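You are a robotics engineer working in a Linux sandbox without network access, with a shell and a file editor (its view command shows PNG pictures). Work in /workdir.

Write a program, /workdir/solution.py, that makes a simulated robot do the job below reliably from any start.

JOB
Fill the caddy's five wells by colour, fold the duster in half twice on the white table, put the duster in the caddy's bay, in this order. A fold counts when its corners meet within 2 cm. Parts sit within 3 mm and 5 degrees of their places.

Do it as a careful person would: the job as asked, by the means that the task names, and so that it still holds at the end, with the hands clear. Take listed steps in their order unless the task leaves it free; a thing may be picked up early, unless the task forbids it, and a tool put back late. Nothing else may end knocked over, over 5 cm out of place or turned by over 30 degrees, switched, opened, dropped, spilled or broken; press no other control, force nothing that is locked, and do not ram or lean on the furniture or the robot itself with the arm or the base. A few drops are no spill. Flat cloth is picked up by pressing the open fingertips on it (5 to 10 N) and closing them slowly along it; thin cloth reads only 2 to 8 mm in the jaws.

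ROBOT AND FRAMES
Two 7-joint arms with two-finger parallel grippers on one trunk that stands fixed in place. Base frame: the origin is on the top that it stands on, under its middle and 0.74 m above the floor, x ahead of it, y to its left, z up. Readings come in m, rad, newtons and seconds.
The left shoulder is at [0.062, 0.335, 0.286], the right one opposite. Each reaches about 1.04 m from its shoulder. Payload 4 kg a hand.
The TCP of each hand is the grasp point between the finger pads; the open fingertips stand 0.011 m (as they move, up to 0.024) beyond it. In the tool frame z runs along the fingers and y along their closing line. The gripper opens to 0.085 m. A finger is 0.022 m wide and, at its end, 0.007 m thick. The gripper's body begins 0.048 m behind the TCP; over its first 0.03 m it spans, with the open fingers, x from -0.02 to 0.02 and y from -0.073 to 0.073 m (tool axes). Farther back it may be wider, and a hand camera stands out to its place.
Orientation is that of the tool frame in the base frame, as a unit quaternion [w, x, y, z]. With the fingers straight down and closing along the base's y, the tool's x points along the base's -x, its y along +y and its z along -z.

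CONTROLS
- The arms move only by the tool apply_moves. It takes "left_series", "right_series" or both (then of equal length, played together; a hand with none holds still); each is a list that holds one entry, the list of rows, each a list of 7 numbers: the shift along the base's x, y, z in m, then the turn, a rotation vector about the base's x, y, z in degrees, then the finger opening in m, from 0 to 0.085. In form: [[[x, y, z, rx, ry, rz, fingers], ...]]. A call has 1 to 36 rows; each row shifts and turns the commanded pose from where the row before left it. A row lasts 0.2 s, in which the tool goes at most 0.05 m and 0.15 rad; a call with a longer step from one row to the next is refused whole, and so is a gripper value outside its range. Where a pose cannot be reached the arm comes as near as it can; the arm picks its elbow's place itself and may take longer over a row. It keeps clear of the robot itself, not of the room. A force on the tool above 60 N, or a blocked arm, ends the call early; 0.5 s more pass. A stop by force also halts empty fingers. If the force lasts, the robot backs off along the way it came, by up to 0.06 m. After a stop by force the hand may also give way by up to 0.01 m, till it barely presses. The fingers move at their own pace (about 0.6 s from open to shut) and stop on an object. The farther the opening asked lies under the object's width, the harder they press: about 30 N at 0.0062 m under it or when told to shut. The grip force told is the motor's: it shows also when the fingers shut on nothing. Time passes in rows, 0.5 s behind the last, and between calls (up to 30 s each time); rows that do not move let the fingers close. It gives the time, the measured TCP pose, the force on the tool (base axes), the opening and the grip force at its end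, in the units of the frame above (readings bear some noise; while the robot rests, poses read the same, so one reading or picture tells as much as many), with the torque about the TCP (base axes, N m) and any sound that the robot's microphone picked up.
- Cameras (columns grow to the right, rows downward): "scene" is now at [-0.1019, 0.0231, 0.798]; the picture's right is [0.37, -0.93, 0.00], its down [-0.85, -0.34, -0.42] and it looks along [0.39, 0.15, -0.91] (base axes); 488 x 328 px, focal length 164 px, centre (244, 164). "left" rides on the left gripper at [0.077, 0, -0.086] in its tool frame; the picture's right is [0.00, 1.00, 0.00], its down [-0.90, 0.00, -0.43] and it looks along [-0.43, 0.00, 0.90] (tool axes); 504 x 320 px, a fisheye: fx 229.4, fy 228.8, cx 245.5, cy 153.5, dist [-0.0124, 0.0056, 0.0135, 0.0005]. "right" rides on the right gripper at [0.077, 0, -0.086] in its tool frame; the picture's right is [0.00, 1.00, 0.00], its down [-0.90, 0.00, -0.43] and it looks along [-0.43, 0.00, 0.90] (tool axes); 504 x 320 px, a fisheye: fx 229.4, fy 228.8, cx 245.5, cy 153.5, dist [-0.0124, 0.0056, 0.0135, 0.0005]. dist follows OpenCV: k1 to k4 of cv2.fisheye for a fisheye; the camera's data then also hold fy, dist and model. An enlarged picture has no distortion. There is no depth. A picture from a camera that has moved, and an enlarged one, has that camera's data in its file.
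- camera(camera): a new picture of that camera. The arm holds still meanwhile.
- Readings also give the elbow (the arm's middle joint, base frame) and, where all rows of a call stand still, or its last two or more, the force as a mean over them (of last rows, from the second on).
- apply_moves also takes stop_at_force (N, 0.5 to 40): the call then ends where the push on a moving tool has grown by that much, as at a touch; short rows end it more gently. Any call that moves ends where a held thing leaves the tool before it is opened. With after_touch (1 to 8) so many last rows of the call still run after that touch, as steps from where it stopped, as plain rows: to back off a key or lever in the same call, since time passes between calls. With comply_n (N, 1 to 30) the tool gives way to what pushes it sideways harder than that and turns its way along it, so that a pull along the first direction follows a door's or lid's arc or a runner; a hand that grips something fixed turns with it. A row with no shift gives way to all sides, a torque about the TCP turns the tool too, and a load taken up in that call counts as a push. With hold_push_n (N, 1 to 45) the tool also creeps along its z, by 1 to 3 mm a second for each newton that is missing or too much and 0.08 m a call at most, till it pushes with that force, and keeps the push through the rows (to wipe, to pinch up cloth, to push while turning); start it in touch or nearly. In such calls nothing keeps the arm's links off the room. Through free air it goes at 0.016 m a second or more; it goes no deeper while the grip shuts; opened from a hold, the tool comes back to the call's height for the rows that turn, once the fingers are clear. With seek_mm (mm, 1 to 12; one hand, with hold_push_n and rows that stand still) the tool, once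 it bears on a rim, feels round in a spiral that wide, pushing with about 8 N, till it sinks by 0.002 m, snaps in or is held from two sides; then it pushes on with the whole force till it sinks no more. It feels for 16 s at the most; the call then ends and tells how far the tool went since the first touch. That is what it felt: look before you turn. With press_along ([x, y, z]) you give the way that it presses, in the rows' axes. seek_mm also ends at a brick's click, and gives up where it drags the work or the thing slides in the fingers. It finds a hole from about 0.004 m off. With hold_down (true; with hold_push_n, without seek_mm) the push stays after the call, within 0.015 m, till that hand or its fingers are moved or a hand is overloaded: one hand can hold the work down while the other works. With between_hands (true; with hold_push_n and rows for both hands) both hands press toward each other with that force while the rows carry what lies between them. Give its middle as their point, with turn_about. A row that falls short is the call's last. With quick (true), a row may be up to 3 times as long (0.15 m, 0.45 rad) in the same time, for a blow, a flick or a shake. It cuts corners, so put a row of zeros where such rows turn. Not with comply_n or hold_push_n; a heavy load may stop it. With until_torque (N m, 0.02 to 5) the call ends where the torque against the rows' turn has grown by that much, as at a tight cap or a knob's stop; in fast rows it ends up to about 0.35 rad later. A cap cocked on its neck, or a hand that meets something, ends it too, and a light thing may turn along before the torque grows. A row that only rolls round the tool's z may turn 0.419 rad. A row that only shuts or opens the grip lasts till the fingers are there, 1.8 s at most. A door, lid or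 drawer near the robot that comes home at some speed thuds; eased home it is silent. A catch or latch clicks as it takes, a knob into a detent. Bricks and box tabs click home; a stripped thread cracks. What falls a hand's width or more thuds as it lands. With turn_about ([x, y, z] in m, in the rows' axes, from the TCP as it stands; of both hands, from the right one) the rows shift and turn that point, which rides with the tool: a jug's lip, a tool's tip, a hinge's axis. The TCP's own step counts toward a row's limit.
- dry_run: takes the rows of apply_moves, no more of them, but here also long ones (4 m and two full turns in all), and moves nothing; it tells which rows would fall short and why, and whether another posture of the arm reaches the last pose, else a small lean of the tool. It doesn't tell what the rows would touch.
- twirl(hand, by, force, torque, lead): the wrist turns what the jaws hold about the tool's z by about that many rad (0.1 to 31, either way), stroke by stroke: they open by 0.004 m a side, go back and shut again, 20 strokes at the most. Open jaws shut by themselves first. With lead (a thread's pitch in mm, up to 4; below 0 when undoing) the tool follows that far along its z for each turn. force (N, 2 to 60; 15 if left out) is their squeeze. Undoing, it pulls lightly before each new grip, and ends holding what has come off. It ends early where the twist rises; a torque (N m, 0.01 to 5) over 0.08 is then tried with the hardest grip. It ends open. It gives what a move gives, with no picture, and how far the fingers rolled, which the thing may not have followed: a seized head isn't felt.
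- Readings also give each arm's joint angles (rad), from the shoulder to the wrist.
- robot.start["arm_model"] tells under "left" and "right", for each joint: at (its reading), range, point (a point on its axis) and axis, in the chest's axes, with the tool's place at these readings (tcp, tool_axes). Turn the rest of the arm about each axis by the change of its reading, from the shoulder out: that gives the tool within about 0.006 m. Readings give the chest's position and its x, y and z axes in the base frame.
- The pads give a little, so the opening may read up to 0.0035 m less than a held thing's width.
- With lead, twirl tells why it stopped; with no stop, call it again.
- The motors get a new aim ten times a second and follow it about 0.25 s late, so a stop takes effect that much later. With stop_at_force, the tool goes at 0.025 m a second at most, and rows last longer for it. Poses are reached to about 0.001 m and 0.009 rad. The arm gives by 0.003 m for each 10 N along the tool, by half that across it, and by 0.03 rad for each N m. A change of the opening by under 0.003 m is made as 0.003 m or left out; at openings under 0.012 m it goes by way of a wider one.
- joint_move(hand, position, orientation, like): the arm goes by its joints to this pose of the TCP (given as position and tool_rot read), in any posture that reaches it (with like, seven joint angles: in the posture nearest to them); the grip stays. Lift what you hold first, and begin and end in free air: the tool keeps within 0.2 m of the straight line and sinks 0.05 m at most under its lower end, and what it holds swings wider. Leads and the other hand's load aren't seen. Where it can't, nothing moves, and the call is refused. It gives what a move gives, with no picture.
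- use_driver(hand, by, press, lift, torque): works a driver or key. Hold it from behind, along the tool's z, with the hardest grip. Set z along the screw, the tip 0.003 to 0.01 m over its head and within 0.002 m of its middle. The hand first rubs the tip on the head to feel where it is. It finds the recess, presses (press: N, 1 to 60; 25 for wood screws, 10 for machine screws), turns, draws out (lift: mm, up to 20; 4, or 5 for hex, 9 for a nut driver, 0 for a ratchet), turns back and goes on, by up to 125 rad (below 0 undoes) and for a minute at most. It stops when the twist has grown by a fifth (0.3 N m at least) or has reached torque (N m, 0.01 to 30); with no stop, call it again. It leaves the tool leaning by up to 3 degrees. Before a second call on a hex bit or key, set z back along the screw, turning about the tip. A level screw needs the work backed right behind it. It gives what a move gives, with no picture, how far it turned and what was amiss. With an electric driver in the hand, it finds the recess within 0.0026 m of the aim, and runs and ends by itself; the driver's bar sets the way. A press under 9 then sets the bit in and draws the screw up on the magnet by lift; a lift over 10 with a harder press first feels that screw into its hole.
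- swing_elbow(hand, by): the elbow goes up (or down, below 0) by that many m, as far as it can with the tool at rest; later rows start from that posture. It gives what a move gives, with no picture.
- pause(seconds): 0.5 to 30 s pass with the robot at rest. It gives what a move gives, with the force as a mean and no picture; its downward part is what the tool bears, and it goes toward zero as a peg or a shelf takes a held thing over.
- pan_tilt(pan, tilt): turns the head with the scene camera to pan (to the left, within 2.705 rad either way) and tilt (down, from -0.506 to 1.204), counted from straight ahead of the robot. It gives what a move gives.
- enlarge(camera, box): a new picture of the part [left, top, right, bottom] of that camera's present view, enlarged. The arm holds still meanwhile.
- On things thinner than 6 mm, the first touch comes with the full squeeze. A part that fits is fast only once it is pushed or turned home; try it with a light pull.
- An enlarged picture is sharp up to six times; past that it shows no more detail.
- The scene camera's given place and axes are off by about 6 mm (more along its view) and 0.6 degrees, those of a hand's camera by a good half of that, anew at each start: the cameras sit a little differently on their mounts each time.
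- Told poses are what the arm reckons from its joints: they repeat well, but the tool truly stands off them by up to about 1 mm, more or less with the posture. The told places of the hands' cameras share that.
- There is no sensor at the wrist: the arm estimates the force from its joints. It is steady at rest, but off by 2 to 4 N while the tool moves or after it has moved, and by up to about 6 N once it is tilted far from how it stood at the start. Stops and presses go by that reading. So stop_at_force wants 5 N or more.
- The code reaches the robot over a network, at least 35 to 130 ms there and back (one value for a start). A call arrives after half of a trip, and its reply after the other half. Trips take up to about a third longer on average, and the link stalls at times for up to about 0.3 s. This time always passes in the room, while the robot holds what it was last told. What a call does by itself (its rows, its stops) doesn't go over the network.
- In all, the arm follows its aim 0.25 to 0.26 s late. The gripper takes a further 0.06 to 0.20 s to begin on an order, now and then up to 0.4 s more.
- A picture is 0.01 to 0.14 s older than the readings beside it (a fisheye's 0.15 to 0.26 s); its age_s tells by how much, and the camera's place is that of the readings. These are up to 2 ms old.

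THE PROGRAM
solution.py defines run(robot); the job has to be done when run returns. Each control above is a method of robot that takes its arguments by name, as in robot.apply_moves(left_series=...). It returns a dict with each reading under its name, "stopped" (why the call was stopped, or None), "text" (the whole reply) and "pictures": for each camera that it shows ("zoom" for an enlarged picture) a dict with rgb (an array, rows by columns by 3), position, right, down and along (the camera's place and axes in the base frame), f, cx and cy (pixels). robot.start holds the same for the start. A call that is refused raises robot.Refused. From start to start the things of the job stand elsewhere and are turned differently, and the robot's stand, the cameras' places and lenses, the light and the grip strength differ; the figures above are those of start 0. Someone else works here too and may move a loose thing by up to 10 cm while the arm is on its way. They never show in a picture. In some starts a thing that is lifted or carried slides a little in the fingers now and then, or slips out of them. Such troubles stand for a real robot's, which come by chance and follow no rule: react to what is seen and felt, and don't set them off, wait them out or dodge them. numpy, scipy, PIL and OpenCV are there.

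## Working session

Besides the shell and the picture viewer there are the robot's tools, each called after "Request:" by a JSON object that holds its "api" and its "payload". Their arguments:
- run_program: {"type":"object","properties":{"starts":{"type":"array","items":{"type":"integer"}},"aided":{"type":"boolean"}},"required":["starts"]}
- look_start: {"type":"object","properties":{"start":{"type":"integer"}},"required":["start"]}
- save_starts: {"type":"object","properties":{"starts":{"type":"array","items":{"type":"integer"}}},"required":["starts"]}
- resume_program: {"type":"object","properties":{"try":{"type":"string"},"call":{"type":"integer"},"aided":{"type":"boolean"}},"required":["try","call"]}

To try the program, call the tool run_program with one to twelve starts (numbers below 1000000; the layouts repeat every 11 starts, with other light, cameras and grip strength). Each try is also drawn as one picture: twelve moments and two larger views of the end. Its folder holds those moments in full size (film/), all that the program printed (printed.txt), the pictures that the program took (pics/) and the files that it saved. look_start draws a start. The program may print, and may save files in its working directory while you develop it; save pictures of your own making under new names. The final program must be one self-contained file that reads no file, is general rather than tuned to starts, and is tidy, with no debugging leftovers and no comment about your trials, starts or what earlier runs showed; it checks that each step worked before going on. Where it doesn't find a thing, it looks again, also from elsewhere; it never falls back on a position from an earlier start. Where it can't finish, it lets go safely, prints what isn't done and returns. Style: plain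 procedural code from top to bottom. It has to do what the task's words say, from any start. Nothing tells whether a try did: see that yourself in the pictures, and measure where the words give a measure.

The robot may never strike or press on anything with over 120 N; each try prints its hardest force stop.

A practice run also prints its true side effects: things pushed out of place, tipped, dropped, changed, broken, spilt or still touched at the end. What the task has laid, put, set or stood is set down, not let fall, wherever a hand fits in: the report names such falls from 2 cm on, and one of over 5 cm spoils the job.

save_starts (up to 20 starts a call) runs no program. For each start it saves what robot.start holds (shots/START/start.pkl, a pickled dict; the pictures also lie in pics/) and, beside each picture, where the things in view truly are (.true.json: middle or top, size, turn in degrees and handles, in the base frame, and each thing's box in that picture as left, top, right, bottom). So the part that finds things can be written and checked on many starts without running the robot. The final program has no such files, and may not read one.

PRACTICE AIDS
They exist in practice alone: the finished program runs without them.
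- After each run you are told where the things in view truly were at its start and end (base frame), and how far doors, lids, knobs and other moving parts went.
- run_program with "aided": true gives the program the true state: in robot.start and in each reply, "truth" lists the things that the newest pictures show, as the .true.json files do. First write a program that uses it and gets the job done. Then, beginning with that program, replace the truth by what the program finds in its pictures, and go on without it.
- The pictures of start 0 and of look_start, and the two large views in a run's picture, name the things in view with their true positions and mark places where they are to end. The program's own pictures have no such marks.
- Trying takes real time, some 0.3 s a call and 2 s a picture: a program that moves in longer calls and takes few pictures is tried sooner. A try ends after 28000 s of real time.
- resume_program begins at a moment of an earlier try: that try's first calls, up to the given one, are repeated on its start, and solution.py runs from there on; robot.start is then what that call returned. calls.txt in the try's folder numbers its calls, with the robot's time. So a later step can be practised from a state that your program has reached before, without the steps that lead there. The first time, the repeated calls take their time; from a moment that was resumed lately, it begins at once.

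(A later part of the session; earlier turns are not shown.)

```bash
cd /workdir; cat src/i_fold.py
```

```text
# ---------------------------------------------------------------- spreading the duster
# A site is a place to pinch: its spot, the heading from the outer finger to the inner one, which stays
# where it is, the turn that lines the pinch up afterwards, and whether it takes a corner.


def end_site(seen, run, sign, angle):
    """The site nearest to a stretch of hem's first (sign 1) or last end (-1) that closes at angle to the hem, or None."""
    points, ways, free = run["points"][::sign], sign * run["ways"][::sign], run["free"][::sign]
    tips = [corner["tip"] for corner in seen["corners"] if corner["clear"] > 0.8 and np.linalg.norm(corner["tip"] - points[0]) < 0.035
            and corner["inward"] @ toward(heading(ways[0]) + 45 * sign) > 0.9]
    extra = int(np.linalg.norm(points[0] - tips[0]) / PACE) if tips else 0
    if tips:
        points = np.vstack([np.linspace(tips[0], points[0], extra, endpoint=False), points])
        ways, free = np.pad(ways, ((extra, 0), (0, 0)), "edge"), np.pad(free, (extra, 0), "edge")
    along, inward = PINCH * toward(angle)
    count = int(along / PACE)
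    first, inside = (4, 0.009) if tips and angle == 45 else (8 if tips else 5, 0.015)
    for k in range(first, len(points) - count - 4):
        if free[k - 4:k + count + 5].min() > 0.025 + inward:
            way, closing = ways[k + count // 2], heading(ways[k + count // 2]) + sign * angle
            return {"spot": points[k] + (inside if k < 6 else 0.015) * sign * left_of(way) + PINCH / 2 * toward(closing), "closing": closing, "way": way,
                    "corner": bool(tips) and k < 12, "start": (k - extra) * PACE, "used": along, "angle": angle}
    return None


def hem_holds(seen, runs):
    """Pairs of sites on one stretch of hem, with the span of cloth between them, the most promising first."""
    holds = []
    for run in runs:
        ends = ([end_site(seen, run, sign, angle) for angle in (0, 20, 45)] for sign in (1, -1))
        options = []
        for a, b in itertools.product(*([site for site in sites if site] for sites in ends)):
            length, chord = len(run["points"]) * PACE - a["start"] - b["start"], b["spot"] - a["spot"]
            span = min(length - a["used"] - b["used"] - 0.006, np.linalg.norm(chord) + 0.01)
            merit = length + sum(0.08 * site["corner"] - 0.0003 * abs(site["angle"] - 45 * site["corner"]) for site in (a, b))
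            if span > (0.115 if a["corner"] or b["corner"] else 0.15):
                sites = [dict(site, twist=wrap(heading(sign * chord) - heading(site["way"]))) for site, sign in ((a, 1), (b, -1))]
                options.append((merit, sites, span))
        holds += sorted(options, key=lambda hold: -hold[0])[:3]
    return [hold[1:] for hold in sorted(holds, key=lambda hold: -hold[0])]


def corner_holds(seen):
    """Pairs of sites at two neighbouring corners, with the span of cloth between them; first those from which whole sides hang."""
    cloth, holds = seen["places"][seen["patch"]], []
    for pair in itertools.permutations(clear_corners(seen), 2):
        chord = pair[1]["tip"] - pair[0]["tip"]
        twists = [wrap(heading(chord) + angle - heading(corner["inward"])) for corner, angle in zip(pair, (45, 135))]
        if 0.26 < np.linalg.norm(chord) < 0.325 and np.abs(twists).max() < 25:
            sites = [{"spot": corner["tip"] + (INSET + PINCH / 2) * corner["inward"], "closing": heading(corner["inward"]),
                      "corner": True, "twist": twist, "angle": "C"} for corner, twist in zip(pair, twists)]
            sides = [cloth[np.abs((cloth - corner["tip"]) @ unit(chord)) < 0.03] - corner["tip"] for corner in pair]
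            merit = min((side @ left_of(unit(chord))).max() for side in sides)
            holds.append((merit - 0.05 * all(near_any(corner, S["laid by"]) for corner in pair), sites, SIDE - 0.081))
    return [hold[1:] for hold in sorted(holds, key=lambda hold: -hold[0])]


def rim_holds(seen, corners):
    """Pairs of sites at one of the corners and far from it on the duster's rim, with the span of cloth between them."""
    inner, shade = (ndimage.distance_transform_edt(seen["patch"]) * FINE > 0.012) * 1.0, ndimage.gaussian_filter(seen["shade"], 1)
    holds = []
    for (rank, corner), length in itertools.product(enumerate(corners), (0.24, 0.21)):
        first, offs = corner["tip"] + (INSET + 0.002 if "clear" in corner else 0.022) * corner["inward"], np.arange(-60, 61, 2)
        rays = first + np.arange(0.03, length, 0.002)[:, None, None] * toward(heading(corner["inward"]) + offs).T
        shades = read_map(seen, shade, rays)
        offs = offs[(read_map(seen, inner, rays).min(0) > 0.5) & (np.abs(shades[2:] - shades[:-2]).max(0) < 0.16)]
        for off, order in ((offs[0], 1), (offs[-1], -1)) if len(offs) else ():
            closing = heading(corner["inward"]) + off
            sites = [{"spot": first + PINCH / 2 * toward(closing), "closing": closing, "corner": True, "twist": 0},
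                     {"spot": first + (length - PINCH / 2) * toward(closing), "closing": closing + 180, "corner": False, "twist": 0}]
            holds.append((length - 0.002 * off * order - 0.1 * rank, sites[::order], length - 2 * PINCH - 0.006))
    return [hold[1:] for hold in sorted(holds, key=lambda hold: -hold[0])]


def clear_corners(seen):
    """The corners that show well enough to be pinched, the best first."""
    return sorted((corner for corner in seen["corners"] if corner["clear"] > 0.85 and corner["depth"] > 0.04),
                  key=lambda corner: -corner["clear"] - 0.15 * corner["bare"] - 4 * min(corner["depth"], 0.06))


def ends_of(seen):
    """The two ends of the duster as it lies, where its corners tend to be, the more pointed one first."""
    cloth, outline = seen["places"][seen["patch"]], outline_of(seen)[0][::4]
    apart = np.linalg.norm(outline[:, None] - outline, axis=2)
    tips = outline[list(np.unravel_index(np.argmax(apart), apart.shape))]
    near = [cloth[np.linalg.norm(cloth - tip, axis=1) < 0.07] for tip in tips]
    return [{"tip": tips[k], "inward": unit(near[k].mean(0) - tips[k]), "depth": 0.056, "bare": 1.0}
            for k in np.argsort([len(points) for points in near])]


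def near_any(corner, spots):
    return any(np.linalg.norm(corner["tip"] - spot) < 0.08 for spot in spots)


def single_sites(seen, runs):
    """Sites by which one hand can draw the duster out: corners and ends, then hem, then the cloth round its middle."""
    corners = sorted(clear_corners(seen) + ends_of(seen), key=lambda corner: corner["bare"] < 0.6 or near_any(corner, S["laid by"]))
    sites = [{"spot": corner["tip"] + (INSET + PINCH / 2 if "clear" in corner else 0.04) * corner["inward"], "closing": heading(corner["inward"]),
              "corner": True, "end": "clear" not in corner} for corner in corners]
    ends = [end_site(seen, run, sign, 0) for run in sorted(runs, key=lambda run: -len(run["points"])) for sign in (1, -1)]
    sites += sorted((site for site in ends if site), key=lambda site: not site["corner"])
    cloth = seen["places"][ndimage.binary_erosion(seen["patch"], iterations=12)]
    middle = cloth.mean(0)
    long, short = np.linalg.svd(cloth[::20] - middle, full_matrices=False)[2]
    for way in (long, -long, short, -short):
        spot = cloth[np.argmin(np.linalg.norm(cloth - middle - 0.7 * ((cloth - middle) @ way).max() * way, axis=1))]
        sites += [{"spot": spot, "closing": heading(-way) + turn, "corner": False} for turn in (90, 0)]
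    return [dict(site, twist=0) for site in sites]


def tried(sites):
    """Whether these sites have been tried in vain since the duster was last laid."""
    return any(len(earlier) == len(sites) and all(np.linalg.norm(a["spot"] - b["spot"]) < 0.01 and abs(wrap(a["closing"] - b["closing"])) < 20
                                                  for a, b in zip(earlier, sites)) for earlier in S["tried"])


def lay_by(seen, lay, sites, span=None):
    """Pinches the duster at one or two sites, lets it hang and draws it out on the table; tells if there was a way to try."""
    def as_held(grips):
        held = {hand: changed(pose, (*PINCH / 2 * jaw_line(pose, site["closing"]), 0, site["twist"]), opening=0.0)
                for (hand, pose), site in zip(grips.items(), sites)}
        return spanned(held, span) if span else held

    leads, liked = [heading(sites[0]["spot"] - seen["places"][seen["patch"]].mean(0))], kite_headings
    if span:
        leads, liked = [heading(sites[1]["spot"] - sites[0]["spot"]) - 90], lambda grips: S["brink"][1] + np.array([0, 90])
    for slack, leans in ((0, (0,)), (20, (0,)), (0, (-20, 0, 20)))[:4 - len(sites)]:
        choices = pinch_choices(*((site["spot"], site["closing"], PINCH) for site in sites), slack=slack, leans=leans)
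        choices = [(grips, as_held(grips)) for grips in choices]
        choices = [(grips, held) for grips, held in choices if not span or gap_between(held).min() > 0.012]
        plan = plan_lay([held for _, held in choices], leads, lay, liked) if choices else None
        if plan:
            break
    else:
        return False
    grips = next(grips for grips, held in choices if held is plan["grips"])
    inward = {hand: jaw_line(pose, site["closing"]) for (hand, pose), site in zip(grips.items(), sites)}
    trace("sites", [(site["spot"].round(3).tolist(), round(site["closing"]), site.get("angle", "e" if site.get("end") else "r" if span else None), site["corner"], round(site["twist"])) for site in sites], span, slack, leans, "OVER" if lay is OVER_EDGE else "")
    S["tried"].append(sites)
    sweeps = {hand: -0.02 * site["corner"] * inward[hand] for hand, site in zip(grips, sites)}
    if pinch(grips, seen, 10, {hand: PINCH / 2 * way for hand, way in inward.items()}, sweeps=sweeps):
        S["shares"] = S["shares"] + [share_open(seen)] if span else []
        if follow(plan):
            S["tried"].clear()
    at_corner = [hand for hand, site in zip(grips, sites) if site["corner"] and holding(hand) and S["aim"][hand][2] < 0.06]
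    others = [hand for hand in grips if hand not in at_corner and S["aim"][hand][2] < 0.06]
    if others:
        move_together({hand: changed(S["aim"][hand], z=min(S["aim"][hand][2], 0.038)) for hand in others})
        let_go(*others, opening=0.03)
    if at_corner:
        unpinch({hand: -turned(inward[hand], S["aim"][hand][3] - grips[hand][3]) for hand in at_corner}, 0.07, 0.012)
    return True


def spread(seen):
    """Makes one move toward a flat duster: by two places on its rim while that opens it further, else by one."""
    runs, shares, ends = hem_runs(seen), S["shares"] + [share_open(seen)], ends_of(seen)
    patience = 5 if shares[-1] > 0.85 else 3
    holds = []
    if len(shares) <= patience or max(shares[-patience:]) > max(shares[:-patience]) + 0.03:
        corners = [corner for corner in clear_corners(seen) if corner["bare"] > 0.6]
        if np.linalg.norm(ends[0]["tip"] - ends[1]["tip"]) > 0.35:
            corners += [end for end in ends if not near_any(end, [corner["tip"] for corner in corners])]
        corners.sort(key=lambda corner: not near_any(corner, S["laid by"]))
        pairs = corner_holds(seen)
        holds = [(OVER_EDGE, *hold) for hold in pairs]
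        for sites, span in pairs + hem_holds(seen, runs)[:9] + (rim_holds(seen, corners)[:8] if shares[-1] > 0.3 else []):
            holds += [(lay, sites, span) for lay in (OVER_EDGE, SHEET if all(site["corner"] for site in sites) else FLAPPING)]
    holds += [(KITE, [site]) for site in single_sites(seen, runs)]
    if not any(lay_by(seen, *hold) for hold in holds if not tried(hold[1])):
        if not S["tried"]:
            raise Stuck("the duster can't be pinched where it lies")
        S["tried"].clear()


# ---------------------------------------------------------------- folding the duster

P = dict(strip=(STRIP,), pack=(PACK_OVER_EDGE,), open1=0.04, taut=0.002, back1=0.003, back2=0.0025, most1=OPEN, most2=0.0095, most3=0.007)


def set_back(plan, by):
    """The plan with its pinches moved into the half that ends on top, which has the shorter way round the fold."""
    shift = -by * turned(plan["way"], -plan["turn"])
    return dict(plan, grips={hand: changed(pose, shift) for hand, pose in plan["grips"].items()})


def plan_first_fold(seen, corners):
    """The plan to lift a flat duster by the middles of two facing edges and lay it doubled, or None."""
    def leaves_room(stop, way):
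        middle, half = np.mean([pose[:2] for pose in stop.values()], axis=0) + 0.01 * way, SIDE / 2 * left_of(way)
        strip = middle + np.array([-half, half, half - SIDE / 2 * way, -half - SIDE / 2 * way])
        return all(crease_choices(strip + shift) for shift in LEEWAY)

    plans = []
    for lay, (a, b) in itertools.product(P["strip"], creases_of(seen, np.array([corner["tip"] for corner in corners]))):
        leads = heading(b["spot"] - a["spot"]) + np.array([90, -90])
        choices = pinch_choices(*((edge["spot"] + 0.016 * edge["inward"], leads[0], P["open1"]) for edge in (a, b)))
        plan = plan_lay(choices, leads, lay, lambda grips: S["brink"][1] + np.array([90, -90]), leaves_room)
        if plan:
            plans.append(set_back(dict(plan, stops=[spanned(stop, np.linalg.norm(b["spot"] - a["spot"]) - 0.032 + P["taut"]) for stop in plan["stops"]]), P["back1"]))
    return min(plans, key=lambda plan: plan["cost"], default=None)


def first_fold(seen, plan):
    """Makes the first fold; gives the way that its back faces, or None."""
    if pinch(plan["grips"], seen, 7, most=P["most1"]) and follow(plan):
        let_go(*HANDS)
        return {"way": plan["way"]}
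    return None


def crease_choices(corners):
    """All ways in which the hands can pinch the doubled duster at the middles of its folded and its open edge."""
    back, front = (corners[0] + corners[1]) / 2, (corners[2] + corners[3]) / 2
    out, along = unit(back - front), heading(corners[1] - corners[0] + corners[2] - corners[3])
    return pinch_choices((back - 0.0095 * out, along, OPEN), (front + 0.017 * out, along, OPEN), leans=(8, -16))


def plan_second_fold(corners):
    choices, leads = crease_choices(corners), heading(corners[1] - corners[0]) + np.array([0, 180])
    for lay in P["pack"] if choices else ():
        plan = plan_lay(choices, leads, lay, lambda grips: [90, -90])
        if plan:
            return set_back(plan, P["back2"])
    return None


def slide_for_second_fold(seen, corners):
    def suits(tips):
        return tips[:, 0].max() < S["edge"] - 0.015 and all(plan_second_fold(tips + shift) for shift in LEEWAY)

    places = np.array(list(itertools.product(np.arange(0.2, 0.5, 0.02), np.arange(-0.21, 0.28, 0.03))))
    return slide(seen, corners, itertools.product(places, range(-180, 180, 15)), suits)


def second_fold(seen, corners, plan, push):
    """Pinches both layers at the middles of the doubled duster's long edges and lays it fourfold.

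    Gives the way that its back faces and which of the back's corners is the closed one, or None.
    """
    if not (pinch(plan["grips"], seen, push, most=P["most2"]) and width(list(plan["grips"])[1]) > TWO_LAYER_RIDGE):
        if all(S["aim"][hand][2] < 0.045 for hand in HANDS):
            spread_fingers({hand: np.zeros(2) for hand in HANDS}, OPEN, 9)
        return None
    if not follow(plan):
        return None
    let_go(*HANDS)
    middle = np.mean([S["aim"][hand][:2] for hand in HANDS], axis=0)
    away = carried(plan["grips"], at(middle - 0.06 * plan["way"], 0.2), plan["turn"], plan["way"], 10, 0)
    move_together(away or plan["stops"][1], step=0.04)
    return {"way": plan["way"], "closed": int(turned(corners[1] - corners[0], plan["turn"]) @ plan["way"] < 0)}


def neat(seen, way, folds):
    """The corners of the duster, its back facing way, if it lies neatly folded that many times; else None."""
    corners = folded_corners(seen, way)
    if corners is None:
        return None
    sides = sides_of(corners)
    trace("neat", folds, sides, share_open(seen))
    over = sides - np.array([SIDE / folds, SIDE / 2] * 2)
    return corners if -0.025 < over.min() and over.max() < 0.02 else None


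# ---------------------------------------------------------------- into the bay

# The hand's way along a diagonal of the bay: how far past its middle, how high, and how far it is tipped ahead.
INTO_BAY = ((-0.11, 0.2, 0), (-0.11, 0.155, 0), (-0.075, 0.125, 0), (-0.025, 0.09, -10), (-0.003, 0.072, -25),
            (-0.002, 0.05, -25), (0.005, 0.04, 0))


def stops_in_bay(pose, out):
    """The way and the stops by which the hand, holding the pack in pose with its free corners toward out, lays it in the bay."""
    hand, (middle, (along, away)) = S["near"], bay_frame()
    for way in (unit(along - away), unit(-along - away), unit(along + away), unit(away - along)):
        turn = wound(hand, make_pose(middle, 0.1, pose[3] + heading(way) - heading(out)))[3] - pose[3]
        upright = {hand: make_pose(pose, pose[2], pose[3])}
        stops = [carried(upright, at(middle + ahead * way, z), turn, way, tilt, 30) for ahead, z, tilt in INTO_BAY]
        if None not in stops:
            opened = {hand: changed(stops[-1][hand], OPEN / 2 * way, z=0.06, opening=OPEN)}
            if passable(together(stops[0], stops[1:]), obstacles(duster=False)) and passable(together(stops[-1], [opened]), obstacles(duster=False)):
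                return way, stops
    return None, None


def plan_into_bay(corners, closed):
    """The pinch through all four layers, just inside the pack's free corners, from which it can be laid in the bay; or None."""
    tip = corners[closed - 2]
    out = unit(tip - corners[closed])
    options = []
    for pose in pinch_poses(S["near"], tip - 0.068 * out, heading(out), 0.08):
        way, stops = stops_in_bay(pose, out)
        if stops:
            last = stops[-1][S["near"]]
            options.append((abs(last[3] - pose[3]) + 3 * abs(last[4]) + 200 * (way @ bay_frame()[1][1] > 0), {"pose": pose, "out": out}))
    return min(options, key=lambda option: option[0])[1] if options else None


def put_in_bay(seen, plan, push):
    """Carries the pack by its free corners to the bay and lays it in; gives the way that they face, or None."""
    hand, out = S["near"], plan["out"]
    if not pinch({hand: plan["pose"]}, seen, push, {hand: -0.04 * out}, most=P["most3"]):
        return None
    peek("packed", hand)
    held = S["aim"][hand]
    move(hand, changed(held, -0.005 * out, z=0.06), step=0.012)
    rest(1.0)
    trace("raised", width(hand))
    if width(hand) < FOUR_LAYER_RIDGE:
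        move(hand, changed(held, z=0.04), step=0.012)
        unpinch({hand: out}, OPEN)
        return None
    move_together(carried({hand: held}, at(held[:2] - 0.06 * out, 0.2), 0, out, 0, 30), step=0.015)
    for _ in range(3):
        (way, stops), before, things = stops_in_bay(plan["pose"], out), bay_frame()[0], obstacles(duster=False)
        things[:, 2] += 0.07 * (things[:, 3] < 0.5)
        if not (stops and holding(hand) and travel(hand, stops[0][hand], load=0.16, least=0.2, step=0.025, things=things)):
            return None
        rest()
        trace("over the bay", way, width(hand), stops[-1][hand])
        if not follow_caddy(look(hand)) or np.linalg.norm(bay_frame()[0] - before) < 0.005:
            break
    if not (holding(hand) and move_together(*stops[1:], step=0.015)):
        return None
    unpinch({hand: way}, OPEN)
    return {"way": way}


BITE = 0.031  # how far in from their tips the free corners are held
FROM_LEDGE = ((0.0, 0.03, 60), (-0.015, 0.08, 45), (-0.05, 0.14, 25), (-0.11, 0.215, 0))
ONTO_BAY = ((-0.1, 0.245, 0), (-0.095, 0.205, 10), (-0.04, 0.17, 20), (0.02, 0.115, 35), (0.06, 0.065, 45), (0.094, 0.044, 45))


def edgewise(spot, z, out, yaw, tilt, opening):
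    """The pose, tipped so that its wrist leads along out, whose lower fingertip stands at spot and that height."""
    pose, tip = make_pose(spot, z, yaw, opening=opening), tipping(out, tilt)
    pose = oriented(pose, tip @ axes_of(pose))
    pose[:3] -= tip @ at(out * opening / 2, 0.013 * (opening / OPEN) ** 2 - 0.024)
    return pose


def beyond_ledge(points):
    return (S["ledge"][0] - points[..., :2]) @ toward(S["ledge"][1])


def room_at_ledge(out):
    """How far beyond the table's edge the lower fingertip has to stay when the wrist leads along out."""
    return 0.006 + 0.011 * abs(out @ left_of(toward(S["ledge"][1])))


def diagonal_of(corners, closed):
    return unit(unit(corners[closed - 1] - corners[closed]) + unit(corners[closed - 3] - corners[closed]))


def ways_in_bay(pose, out):
    """The stops by which the hand, from which the pack hangs in pose with its top face toward -out, lays it in the bay."""
    hand, (middle, (along, away)) = S["near"], bay_frame()
    options = []
    for way in (unit(away + along), unit(away - along), unit(along - away), unit(-along - away)):
        turn = wound(hand, make_pose(middle, 0.1, pose[3] + heading(way) - heading(out)))[3] - pose[3]
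        stops = [carried({hand: pose}, at(middle + ahead * way, z), turn, way, tilt, 20) for ahead, z, tilt in ONTO_BAY]
        if None not in stops and passable(together(stops[0], stops[1:]), obstacles(duster=False)):
            options.append((abs(turn) + 200 * (way @ away < 0), way, stops))
    return min(options, key=lambda option: option[0])[1:] if options else (None, None)


def plan_at_ledge(corners, closed):
    """The poses by which the near hand takes the pack's free corners by their faces, where they stand over the table's edge; or None."""
    hand, out, things = S["near"], diagonal_of(corners, closed), obstacles(duster=False)
    square_on = -out @ toward(S["ledge"][1])
    held = (room_at_ledge(out) - beyond_ledge(corners[closed])) / max(square_on, 0.1)
    if square_on < 0.62 or abs(SIDE / np.sqrt(2) - held - BITE) > 0.009:
        return None
    spot = corners[closed] + held * out
    for tilt, turn in itertools.product((65, 55), (90, -90)):
        yaw = wound(hand, edgewise(spot, 0, out, heading(out) + turn, tilt, 0))[3]
        reach = [edgewise(spot + off * out, z, out, yaw, tilt, 0.08) for off, z in ((0.045, 0.07), (0.045, -0.035), (0, -0.035), (0, 0.002))]
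        shut = [edgewise(spot, 0.002, out, yaw, tilt, opening) for opening in (*np.linspace(0.07, 0.014, 7), 0)]
        lift = [edgewise(spot + off * out, z, out, yaw, min(tilt, tipped), 0.0) for off, z, tipped in FROM_LEDGE]
        parts = [through(reach[0], reach[1:]), np.array(shut), through(shut[-1], lift)]
        body = [(centres[:, 6:], radii[6:]) for centres, radii in map(balls_at, parts)]
        if (all(fits(hand, poses, things, 0.06) for poses in parts) and ways_in_bay(lift[-1], out)[1]
                and all((np.hypot(np.maximum(beyond_ledge(c), 0), np.maximum(c[..., 2], 0)) - r).min() > 0.004 for c, r in body)):
            return {"reach": reach, "shut": shut, "lift": lift, "out": out}
    return None


def slide_to_ledge(seen, corners, closed):
    """Slides the pack until its free corners stand over the table's edge; gives its turn, or None."""
    (spot, inland), now = S["ledge"], heading(diagonal_of(corners, closed))
    goals = []
    for aside, slant in itertools.product(np.arange(-0.3, 0.31, 0.02), (-40, -20, 0, 20, 40)):
        out, turn = -toward(inland + slant), wrap(inland + slant + 180 - now)
        held = spot + aside * left_of(toward(inland)) - room_at_ledge(out) * toward(inland)
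        goals.append((held - (SIDE / np.sqrt(2) - BITE) * out + turned(corners.mean(0) - corners[closed], turn), turn))
    return slide(seen, corners, goals, lambda tips: plan_at_ledge(tips, closed))


def carry_to_bay(seen, plan):
    """Takes the pack by its free corners and lays it in the bay; gives the way that they face, or None."""
    hand, out = S["near"], plan["out"]
    park(other(hand))
    if not (travel(hand, plan["reach"][0]) and unmoved(seen) and move(hand, *plan["reach"][1:], step=0.025)):
        move(hand, plan["reach"][0])
        return None
    peek("under", hand)
    play({hand: np.array(plan["shut"])})
    rest(1.0)
    trace("taken", width(hand))
    peek("taken", hand)
    if width(hand) < 0.002:
        move(hand, *plan["reach"][::-1], step=0.02)
        return None
    move(hand, *plan["lift"], step=0.015)
    for _ in range(3):
        (way, stops), before, things = ways_in_bay(plan["lift"][-1], out), bay_frame()[0], obstacles(duster=False)
        things[:, 2] += 0.07 * (things[:, 3] < 0.5)
        if not (stops and holding(hand) and travel(hand, stops[0][hand], load=0.215, least=0.24, step=0.025, things=things)):
            return None
        rest()
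        trace("over the bay", way, width(hand), stops[-1][hand])
        peek("over", "scene")
        if not follow_caddy(look(hand)) or np.linalg.norm(bay_frame()[0] - before) < 0.005:
            break
    if not (holding(hand) and move_together(*stops[1:], step=0.015)):
        return None
    peek("laid", hand)
    last = changed(S["aim"][hand], opening=0.022)
    off = changed(last, -0.04 * axes_of(last)[:, 2])
    move(hand, last, last, last, off, make_pose(off, 0.13, off[3], opening=0.022), step=0.015)
    return {"way": way}


def see_in_bay():
    """Maps the duster in the bay with the near hand's camera."""
    hand = S["near"]
    if not any(view(hand, at(bay_frame()[0], 0), away, 10, (0, 30, -30, 60, -60)) for away in (0.33, 0.42)):
        raise Stuck("the duster can't be checked in the bay")
    follow_caddy(look(hand))
    middle = bay_frame()[0]
    return map_duster(look(hand, around(middle, 0.17)), around(middle, 0.14)[:, :2], 0.012)


def lies_in_bay(seen, way):
    """Whether the duster lies folded within the bay's walls, its free corners toward way."""
    middle, axes = bay_frame()
    inside = np.all(np.abs((seen["places"][seen["patch"]] - middle) @ axes.T) < BAY / 2 + 0.005, axis=1)
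    trace("in bay", inside.mean(), (seen["places"][seen["patch"]].mean(0) - middle) @ axes.T)
    return seen["patch"].any() and neat(seen, way, 2) is not None and inside.mean() > 0.98


def flaw_of(seen, corners):
    """What keeps the four corners of the open duster from being folded, as a way to mend it; None if nothing does."""
    rough = [corner for corner in corners if corner["lies"] == "rough"]
    if rough:
        return lambda: S["touch-ups"] < 3 and treat(seen, rough, uncurl if S["touch-ups"] == 2 else iron)
    pair, lack = slackest(corners)
    trace("lack", lack, sides_of(np.array([corner["tip"] for corner in corners])))
    return (lambda: stretch(seen, pair, lack + 0.003)) if lack > 0.006 else None


def fold_duster():
    S.update({"heap": np.zeros((0, 4)), "tried": [], "shares": [], "laid by": [], "touch-ups": 0})
    folds, laid, push = 0, None, 12
    for _ in range(120):
        put_down()
        seen = see_duster(0.002 + 0.003 * folds)
        corners = neat(seen, laid["way"], folds) if folds else None
        if corners is None:
            folds, own = 0, sheet_corners(seen)
        trace("round", folds, share_open(seen), [] if folds else [corner["lies"] for corner in own])
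        if folds == 0:
            shown = len(own) == 4 and all(corner["lies"] != "hidden" for corner in own)
            mend = flaw_of(seen, own) if shown else None
            if mend and S["touch-ups"] < 8 and mend():
                S["touch-ups"] += 1
                continue
            plan = plan_first_fold(seen, own) if shown and not mend else None
            if plan is None:
                spread(seen)
                S["touch-ups"] = 0
                continue
        else:
            plan = plan_second_fold(corners) if folds == 1 else plan_at_ledge(corners, laid["closed"])
            if plan is None:
                turn = slide_for_second_fold(seen, corners) if folds == 1 else slide_to_ledge(seen, corners, laid["closed"])
                if turn is None:
                    raise Stuck("the arms have no room to go on with the folded duster")
                laid["way"] = turned(laid["way"], turn)
                continue
        trace("fold", folds + 1)
        done = first_fold(seen, plan) if folds == 0 else second_fold(seen, corners, plan, push) if folds == 1 else carry_to_bay(seen, plan)
        push = 12 if done else min(push + 4, 24)
        if done:
            folds, laid, S["shares"] = folds + 1, done, []
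        if folds == 3:
            seen = see_in_bay()
            if lies_in_bay(seen, laid["way"]):
                put_down()
                return
            folds = 0
            if seen["patch"].any():
                spread(seen)
    raise Stuck("the duster is not folded and in the bay")
```

```bash
cd /workdir; cat src/h_cloth.py
```

```text
# ---------------------------------------------------------------- pinching and laying cloth

# Ways of laying hanging cloth. stops: how far before their end the hands pass, how high, and how far
# they are tipped ahead. The cloth ends from behind to ahead of the hands and half to either side.
KITE = dict(stops=((-0.37, 0.44, 0), (-0.35, 0.4, 0), (0, 0.05, 0)), behind=0.38, ahead=0.03, half=0.07, overhang=-0.06, ease=45)
SHEET = dict(stops=((-0.317, 0.337, 0), (-0.312, 0.307, 0), (-0.265, 0.27, 0), (-0.16, 0.165, 0), (-0.06, 0.072, 0), (0, 0.046, 0)),
             behind=0.272, ahead=0.038, half=0.155, overhang=0.1, ease=30)
FLAPPING = dict(SHEET, stops=((-0.325, 0.385, 0), (-0.322, 0.335, 0), (-0.26, 0.28, 0)) + SHEET["stops"][3:], behind=0.294, ahead=0.04, ease=40)
OVER_EDGE = dict(SHEET, stops=((-0.355, 0.36, 0), (-0.355, 0.19, 0), (-0.275, 0.17, 0), (-0.17, 0.1, 0), (-0.09, 0.065, 0), (0, 0.046, 0)),
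                 ease=50, inland=0.297)
STRIP = dict(stops=((-0.2, 0.2, 0), (-0.19, 0.175, 0), (-0.13, 0.145, 0), (-0.07, 0.1, 0), (-0.03, 0.05, 0), (0, 0.032, 0)),
             behind=0.15, ahead=0.01, half=0.155, overhang=0.05, ease=15)
STRIP_OVER_EDGE = dict(STRIP, stops=((-0.22, 0.2, 0), (-0.22, 0.1, 0), (-0.16, 0.075, 0), (-0.08, 0.05, 0), (0, 0.032, 0)), inland=0.185)
PACK = dict(stops=((-0.23, 0.195, 20), (-0.22, 0.17, 20), (-0.16, 0.14, 25), (-0.1, 0.095, 35), (-0.06, 0.058, 40),
                   (-0.035, 0.041, 45), (0, 0.041, 45)), behind=0.14, ahead=0.025, half=0.08, overhang=0.05, ease=0)
PACK_OVER_EDGE = dict(PACK, stops=((-0.18, 0.195, 0), (-0.18, 0.09, 0), (-0.13, 0.07, 0), (-0.06, 0.06, 0), (0, 0.05, 0)),
                      behind=0.12, inland=0.145, ease=45, turn=50)
EASINGS = np.array(sorted(itertools.product(range(-50, 51, 10), repeat=2), key=lambda tilt: np.hypot(*tilt)))
LEEWAY = 0.012 * toward(np.arange(0, 360, 90)).T  # how far from its planned place cloth may come to lie
ONE_LAYER_RIDGE, TWO_LAYER_RIDGE, FOUR_LAYER_RIDGE = 0.0014, 0.0029, 0.0046  # the least that the jaws read on them
PINCH = 0.042  # the opening from which one layer is pinched
INSET = 0.012  # how far inside a corner's tip the outer finger is set
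TIPS = 0.0225  # how far the half-shut fingertips stand beyond the TCP


def fingertips(pose):
    return pose[..., :2] + TIPS * axes_of(pose)[..., :2, 2]


def eased(hand, pose, most, count):
    """So many of the poses that the arm can take by tilting about the fingertips, the least tilted first.

    On the table the jaws stay level.
    """
    tilts = EASINGS[(np.hypot(*EASINGS.T) <= most) & ((EASINGS[:, 1] == 0) | (pose[2] > 0.045))]
    poses = np.tile(pose, (len(tilts), 1))
    poses[:, 4:6] += tilts
    poses[:, :2] += fingertips(pose) - fingertips(poses)
    poses = poses[posture(hand, poses)[2] > 0.04][:count]
    return poses[(gap_to_robot(hand, poses) > 0.012) & (gap_to_table(poses) > 0.01)] if len(poses) else poses


def passable(paths, things):
    """Whether the hands can follow the paths, clear of things and of each other."""
    return (all(fits(hand, poses, things, 0.0, 0.005) for hand, poses in paths.items())
            and (len(paths) < 2 or gap_between(paths).min() > 0.005))


def pinch_poses(hand, spot, closing, opening, slack=0, leans=(0,)):
    """The poses in which the hand can pinch at spot, closing along that heading or slack beside it."""
    poses, things = [], obstacles(duster=False)
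    for turn, off, lean in itertools.product((90, -90), sorted({-slack, 0, slack}), leans):
        pose = make_pose(spot, 0.025, closing + turn + off, lean, opening=opening)
        for pose in eased(hand, wound(hand, changed(pose, spot - fingertips(pose))), 0 if lean else 20, 5)[:1]:
            if fits(hand, np.array([pose, changed(pose, z=0.1)]), things, 0.0):
                poses.append(pose)
    return poses


def pinch_choices(*pinches, slack=0, leans=(0,)):
    """All ways in which the hands can make the pinches (spot, closing, opening), one each."""
    choices = []
    for hands in itertools.permutations(HANDS, len(pinches)):
        poses = [pinch_poses(hand, *pinch, slack, leans) for hand, pinch in zip(hands, pinches)]
        choices += [dict(zip(hands, choice)) for choice in itertools.product(*poses)]
    return [grips for grips in choices if len(grips) < 2 or gap_between(grips).min() > 0.015]


def jaw_line(pose, closing):
    """The way along which the jaws close, taken in the sense of the heading closing."""
    way = toward(pose[3] + 90)
    return way * np.sign(way @ toward(closing))


def carried(grips, place, turn, way, tilt, ease):
    """The grips moved as one, their middle to place, turned and tipped; None if they can't get there.

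    The hands tilt by up to ease where they need that to reach or to keep clear of each other.
    """
    middle = np.mean([pose[:3] for pose in grips.values()], axis=0)
    turning = tipping(way, tilt) @ Rotation.from_euler("z", turn, degrees=True).as_matrix()
    poses, strain = {}, {}
    for hand, pose in grips.items():
        new = oriented(changed(pose, (0, 0, 0, turn), opening=0.0), turning @ axes_of(pose))
        new[:3] = place + turning @ (pose[:3] - middle)
        poses[hand] = eased(hand, new, ease, 12 * len(grips))
        strain[hand] = np.sum((poses[hand] - new)[:, 4:6] ** 2, axis=1)
        if not len(poses[hand]):
            return None
    least = {hand: poses[hand][0] for hand in grips}
    if len(grips) < 2 or gap_between(least).min() > 0.012:
        return least
    cost = np.where(gaps_crosswise(poses) > 0.012, strain["left"][:, None] + strain["right"], np.inf)
    best = np.unravel_index(np.argmin(cost), cost.shape)
    return {hand: poses[hand][best[HANDS.index(hand)]] for hand in grips} if np.isfinite(cost[best]) else None


def spanned(grips, span):
    """The grips of both hands, moved apart until their fingertips are span from each other."""
    apart = fingertips(grips["left"]) - fingertips(grips["right"])
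    shift = (unit(apart) * span - apart) / 2
    return {"left": changed(grips["left"], shift), "right": changed(grips["right"], -shift)}


def in_cloths_way():
    """What the cloth has to keep clear of on the table, as rows (x, y, radius)."""
    things = obstacles(duster=False)
    return np.vstack([robot_feet(), things[:, :3] + np.outer(things[:, 3] > 0.1, [0, 0, 0.03])])


def places_to_lay(lay, way):
    """Where the hands may end so that the cloth lies on the open table, and what each place costs."""
    things = in_cloths_way()[:, None]
    middles = np.array(list(itertools.product(np.arange(0.15, 0.5, 0.012), np.arange(-0.24, 0.25, 0.03))))
    ends = middles + way * (lay["behind"] - lay["ahead"]) / 2
    if "inland" in lay:
        brink, inland = S["brink"]
        ends = brink + lay["inland"] * way + np.outer(np.arange(-0.12, 0.121, 0.015), left_of(way))
        middles = ends - way * (lay["behind"] - lay["ahead"]) / 2
    along, across = (things[..., :2] - ends) @ way, np.abs((things[..., :2] - ends) @ left_of(way))
    good = np.full(len(ends), "inland" not in lay or way @ toward(inland) > 0.99)
    for behind, gap, overhang in ((lay["behind"], 0.02, -0.016), (-lay["stops"][0][0], 0.0, lay["overhang"])):
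        beyond = np.maximum(np.maximum(-behind - along, along - lay["ahead"]), 0)
        good &= (np.hypot(beyond, np.maximum(across - lay["half"], 0)) - things[..., 2]).min(0) > gap
        good &= ends[:, 0] + max(way[0] * lay["ahead"], -way[0] * behind) + lay["half"] * abs(way[1]) < S["edge"] + overhang
    return ends[good], np.linalg.norm(middles[good] - [min(S["edge"] - 0.175, 0.4), 0], axis=1)


def plan_lay(choices, leads, lay, liked, suits=lambda stop, way: True):
    """Picks grips among the choices and the stops by which they lay the cloth on the table, or None.

    leads are the headings, as the cloth is held now, that may go first; liked(grips) are the best to lay along;
    suits(last stop, way) tells whether the work can go on from where the cloth would then lie.
    """
    options = []
    for direction in range(-180, 180, 15):
        ends, costs = places_to_lay(lay, toward(direction))
        for grips, lead in itertools.product(choices, leads):
            turn = wrap(direction - lead)
            if abs(turn) > lay.get("turn", 180):
                continue
            winding = max(abs(pose[3] - bearing(hand, pose)) + 2 * abs(pose[4]) for hand, pose in grips.items())
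            cost = 0.0004 * abs(turn) + 0.0002 * winding + 0.002 * np.abs(wrap(direction - np.array(liked(grips)))).min()
            options += [(cost + extra, grips, turn, toward(direction), end) for end, extra in zip(ends, costs)]
    things, top, failures = obstacles(duster=False), lay["stops"][0][1], collections.Counter()
    for cost, grips, turn, way, end in sorted(options, key=lambda option: option[0]):
        if failures[id(grips), turn] > 15 or sum(failures.values()) > 1200:
            continue
        stops = []
        for back, z, tilt in lay["stops"][::-1]:
            stops.insert(0, carried(grips, at(end + back * way, z), turn, way, tilt, lay["ease"]))
            if stops[0] is None:
                break
        else:
            middle = np.mean([pose[:3] for pose in grips.values()], axis=0)
            heights = [top] if np.linalg.norm(middle[:2] - bay_frame()[0]) < 0.15 else [min(top, 0.3), top / 2]
            lifts = (carried(grips, at(middle, max(middle[2], z)), 0, way, 0, lay["ease"]) for z in heights)
            stops.insert(0, next((lift for lift in lifts if lift), None))
            if stops[0] is not None and not suits(stops[-1], way):
                continue
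            if stops[0] is not None and passable(together(grips, stops, 0.05), things):
                trace("plan", cost, turn, way.round(2), end, {hand: pose[3:6] for hand, pose in grips.items()})
                return {"grips": grips, "stops": stops, "way": way, "turn": turn, "cost": cost}
        failures[id(grips), turn] += 1
    trace("no plan", len(choices), len(options))
    return None


def holding(*hands):
    return all(S["aim"][hand][6] == 0 and width(hand) > 0.0006 for hand in hands)


def touch(grips, seen, sweeps=None):
    """Sets the fingertips on the cloth in the poses, if it still lies as seen; tells whether they stand there.

    With sweeps, the hands come down aslant, from that far before their places.
    """
    park(*(hand for hand in HANDS if hand not in grips))
    before = {hand: changed(pose, -sweeps[hand]) for hand, pose in grips.items()} if sweeps else grips
    if not travel_together({hand: changed(pose, z=0.085) for hand, pose in before.items()}, 0.1, obstacles(duster=False)):
        return False
    if seen and not unmoved(seen):
        return False
    if sweeps:
        move_together({hand: changed(pose, z=0.05) for hand, pose in before.items()},
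                      {hand: changed(pose, 0.2 * sweeps[hand], z=0.033) for hand, pose in before.items()},
                      {hand: changed(pose, z=0.029) for hand, pose in grips.items()}, step=0.008)
    come_down(grips)
    return True


def come_down(grips):
    move_together({hand: changed(pose, z=min(0.045, S["aim"][hand][2])) for hand, pose in grips.items()})
    for hand in grips:
        move(hand, changed(S["aim"][hand], z=0.005), step=0.004, stop_at_force=5)


def shut_on_cloth(grips, push, drifts=None):
    """Shuts the pressed fingers slowly along the cloth while the hands drift."""
    starts, opening = dict(S["aim"]), max(pose[6] for pose in grips.values())
    shares = [1, *np.arange(opening, 0.009, -0.0063) / opening, 0]
    for _ in range(2):
        play({hand: np.array([changed(starts[hand], drifts[hand] * (1 - share) if drifts else (), S["aim"][hand][2], pose[6] * share)
                              for share in shares]) for hand, pose in grips.items()}, hold_push_n=push, press_along=[0, 0, -1])
        if not S["now"]["stopped"]:
            break
        shares = np.linspace(min(1, max(width(hand) for hand in grips) / opening), 0, 4)
    rest()
    trace("pinched", [(hand, round(float(measured(hand)[2]), 4), width(hand)) for hand in grips], push)


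def pinch(grips, seen, push, drifts=None, most=OPEN, sweeps=None):
    """Pinches the cloth in the poses, if it still lies as seen; tells whether the jaws hold it.

    Jaws that come up empty try harder; jaws that read over most are propped open by a fold and bite again.
    """
    if not touch(grips, seen, sweeps):
        return False
    empty = grips
    for tries in range(3):
        if tries:
            move_together({hand: changed(S["aim"][hand], z=0.036, opening=0.012) for hand in empty},
                          {hand: changed(pose, z=0.05) for hand, pose in empty.items()})
            come_down(empty)
        shut_on_cloth(empty, push + 4 * tries, drifts)
        empty = {hand: pose for hand, pose in grips.items() if width(hand) < ONE_LAYER_RIDGE}
        if not empty:
            break
    for _ in range(2):
        propped = {hand: changed(S["aim"][hand], z=0.034, opening=0.034) for hand in grips if width(hand) > most}
        if propped:
            move_together({hand: changed(pose, z=0.032, opening=0.0) for hand, pose in propped.items()}, propped, propped)
            come_down(propped)
            shut_on_cloth(propped, push)
    return holding(*grips)


def spread_fingers(shifts, opening, push):
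    """Opens the pressed fingers on the cloth while the hands shift, and lifts them off."""
    shares = np.append([0] * 5, np.linspace(0, 1, 17))
    play({hand: np.array([changed(S["aim"][hand], share * shift, opening=max(S["aim"][hand][6], share * opening)) for share in shares])
          for hand, shift in shifts.items()}, hold_push_n=push, press_along=[0, 0, -1])
    move_together({hand: changed(S["aim"][hand], z=0.08) for hand in shifts})


def unpinch(outs, opening, back=0.0):
    """Sets pinches down, backing off by that much, and spreads them flat: the finger on the side of out draws away."""
    move_together({hand: changed(S["aim"][hand], -back * out, z=0.032) for hand, out in outs.items()}, step=0.005)
    spread_fingers({hand: (opening / 2 + back) * out for hand, out in outs.items()}, opening, 9)


def effort(grips):
    return sum(np.abs(pose - S["aim"][hand])[:6] @ [300, 300, 0, 1, 3, 3] for hand, pose in grips.items())


def iron(seen, corners):
    """Smooths out what pinches have left in corners: pressed fingers spread along each diagonal, then across it.

    Tells whether the hands could get at the corners.
    """
    for inset, turn, shift in ((0.066, 0, 0.036), (0.036, 90, 0.0)):
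        spots = [(corner["tip"] + inset * corner["inward"], heading(corner["inward"]) + turn, 0.08) for corner in corners]
        choices = pinch_choices(*spots, slack=20)
        if not choices:
            return bool(turn)
        grips = {hand: changed(pose, opening=0.004) for hand, pose in min(choices, key=effort).items()}
        trace("iron", [corner["tip"] for corner in corners])
        if not touch(grips, None if turn else seen):
            break
        spread_fingers({hand: -shift * corner["inward"] for hand, corner in zip(grips, corners)}, 0.08, 10)
    return True


def uncurl(seen, corners):
    """Takes the curl out of corners: each is pinched along its diagonal and spread flat again.

    Tells whether the hands could get at the corners.
    """
    inset, opening = 0.009, 0.032
    spots = [(corner["tip"] + (inset + opening / 2) * corner["inward"], heading(corner["inward"]), opening) for corner in corners]
    choices = pinch_choices(*spots) or pinch_choices(*spots, slack=20)
    if not choices:
        return False
    grips = min(choices, key=effort)
    inward = {hand: jaw_line(pose, spot[1]) for (hand, pose), spot in zip(grips.items(), spots)}
    trace("uncurl", inset, [corner["tip"] for corner in corners])
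    if touch(grips, seen, {hand: -0.025 * way for hand, way in inward.items()}):
        shut_on_cloth(grips, 7, {hand: opening / 2 * way for hand, way in inward.items()})
        spread_fingers({hand: -(opening / 2 + 0.0065) * way for hand, way in inward.items()}, opening + 0.013, 7)
    return True


def stretch(seen, corners, by):
    """Draws the cloth between two corners taut: the hands press on them and move apart. Tells whether they could get at them."""
    spots = [(corner["tip"] + 0.035 * corner["inward"], heading(corner["inward"]) + 90, 0.02) for corner in corners]
    choices = pinch_choices(*spots, slack=20) or pinch_choices(*spots, slack=60)
    if not choices:
        return False
    grips, way = min(choices, key=effort), unit(corners[0]["tip"] - corners[1]["tip"])
    trace("stretch", by, [corner["tip"] for corner in corners])
    if touch(grips, seen):
        spread_fingers({hand: sign * by / 2 * way for hand, sign in zip(grips, (1, -1))}, 0.02, 6)
    return True


def treat(seen, corners, treatment):
    """Treats two of the corners at once, or else one; tells whether the hands could get at any."""
    return any(treatment(seen, list(some)) for count in (2, 1) for some in itertools.combinations(corners, count))


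def moved(corners, place, turn, share=1.0):
    """The corners on that share of the way on which their middle goes to place and they turn."""
    middle = corners.mean(0)
    return middle + share * (place - middle) + turned(corners - middle, share * turn)


def slide(seen, corners, goals, suits):
    """Slides the folded duster under pressed fingers to the nearest of the goals (place, turn) at which its corners suit.

    Gives its turn, or None if there is no way.
    """
    middle, things = corners.mean(0), in_cloths_way()

    def clear(tips):
        return all((to_segment(things[:, :2], a, b) - things[:, 2]).min() > 0 for a, b in zip(tips, np.roll(tips, 1, axis=0)))

    for place, turn in sorted(goals, key=lambda goal: np.linalg.norm(goal[0] - middle) + 0.001 * abs(goal[1])):
        if not (all(clear(moved(corners, place, turn, share)) for share in (1, 0.8, 0.6)) and suits(moved(corners, place, turn))):
            continue
        for hand in sorted(HANDS, key=lambda hand: abs(np.linalg.norm(S["shoulder"][hand][:2] - (place + middle) / 2) - 0.42)):
            yaw = heading((place + middle) / 2 - S["shoulder"][hand][:2])
            start, end = make_pose(middle, 0.02, yaw - turn / 2, opening=0.07), make_pose(place, 0.02, yaw + turn / 2, opening=0.07)
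            if passable({hand: line(start, end)}, obstacles(duster=False)):
                trace("slide", hand, middle, place, turn)
                if not touch({hand: start}, seen):
                    return 0
                start = S["aim"][hand]
                play({hand: np.vstack([start, line(start, changed(end, z=start[2]), 0.012, 5.5)])}, hold_push_n=5, press_along=[0, 0, -1])
                move(hand, changed(S["aim"][hand], z=0.09))
                return S["aim"][hand][3] - start[3]
    return None


def follow(plan):
    """Lifts the cloth and lays it by the plan; tells whether it is still held at the end."""
    for stops, step in ((plan["stops"][:2], 0.025), (plan["stops"][2:], 0.018)):
        for _ in range(2):
            arrived = move_together(*stops, step=step)
            hindered = S["now"]["stopped"] and "left the tool" not in S["now"]["stopped"]
            rest()
            trace("laid", arrived, [width(hand) for hand in plan["grips"]], [(S["aim"][hand] - stops[-1][hand]).round(3) for hand in plan["grips"]] if not arrived else "")
            glance("laid")
            if hindered or not holding(*plan["grips"]):
                return False
            if arrived:
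                break
            stops = stops[-1:]
    S["laid by"] = [pose[:2] for pose in plan["stops"][-1].values()]
    return all(np.abs(S["aim"][hand] - pose)[:3].max() < 0.03 for hand, pose in plan["stops"][-1].items())


def let_go(*hands, opening=0.022):
    """Opens the jaws, draws the fingers off the cloth and lifts the hands."""
    play({hand: np.array([changed(S["aim"][hand], opening=max(opening, S["aim"][hand][6]))] * 3) for hand in hands})
    off = {hand: changed(S["aim"][hand], -0.045 * axes_of(S["aim"][hand])[:, 2]) for hand in hands}
    move_together(off, {hand: changed(pose, (0, 0, 0.03)) for hand, pose in off.items()})


def kite_headings(grips):
    return [90 if "left" in grips else -90]


def put_down():
    """Gets the duster out of the hands, laid on the table, and the arms out of the way."""
    rest()
    held = sorted((hand for hand in HANDS if holding(hand)), key=lambda hand: S["aim"][hand][0])
    for hand in HANDS:
        now = S["aim"][hand]
        if hand not in held[:1] and now[2] < 0.35:
            let_go(hand)
        elif hand not in held[:1]:
            grip(hand, 0.03)
    if held:
        hand = held[0]
        if S["aim"][hand][2] > 0.07:
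            park(other(hand))
            plan = plan_lay([{hand: S["aim"][hand]}], range(0, 360, 45), KITE, kite_headings)
            if plan is None or not follow(plan):
                move(hand, changed(S["aim"][hand], z=0.06), stop_at_force=10)
        let_go(hand)
    park(*HANDS)
```

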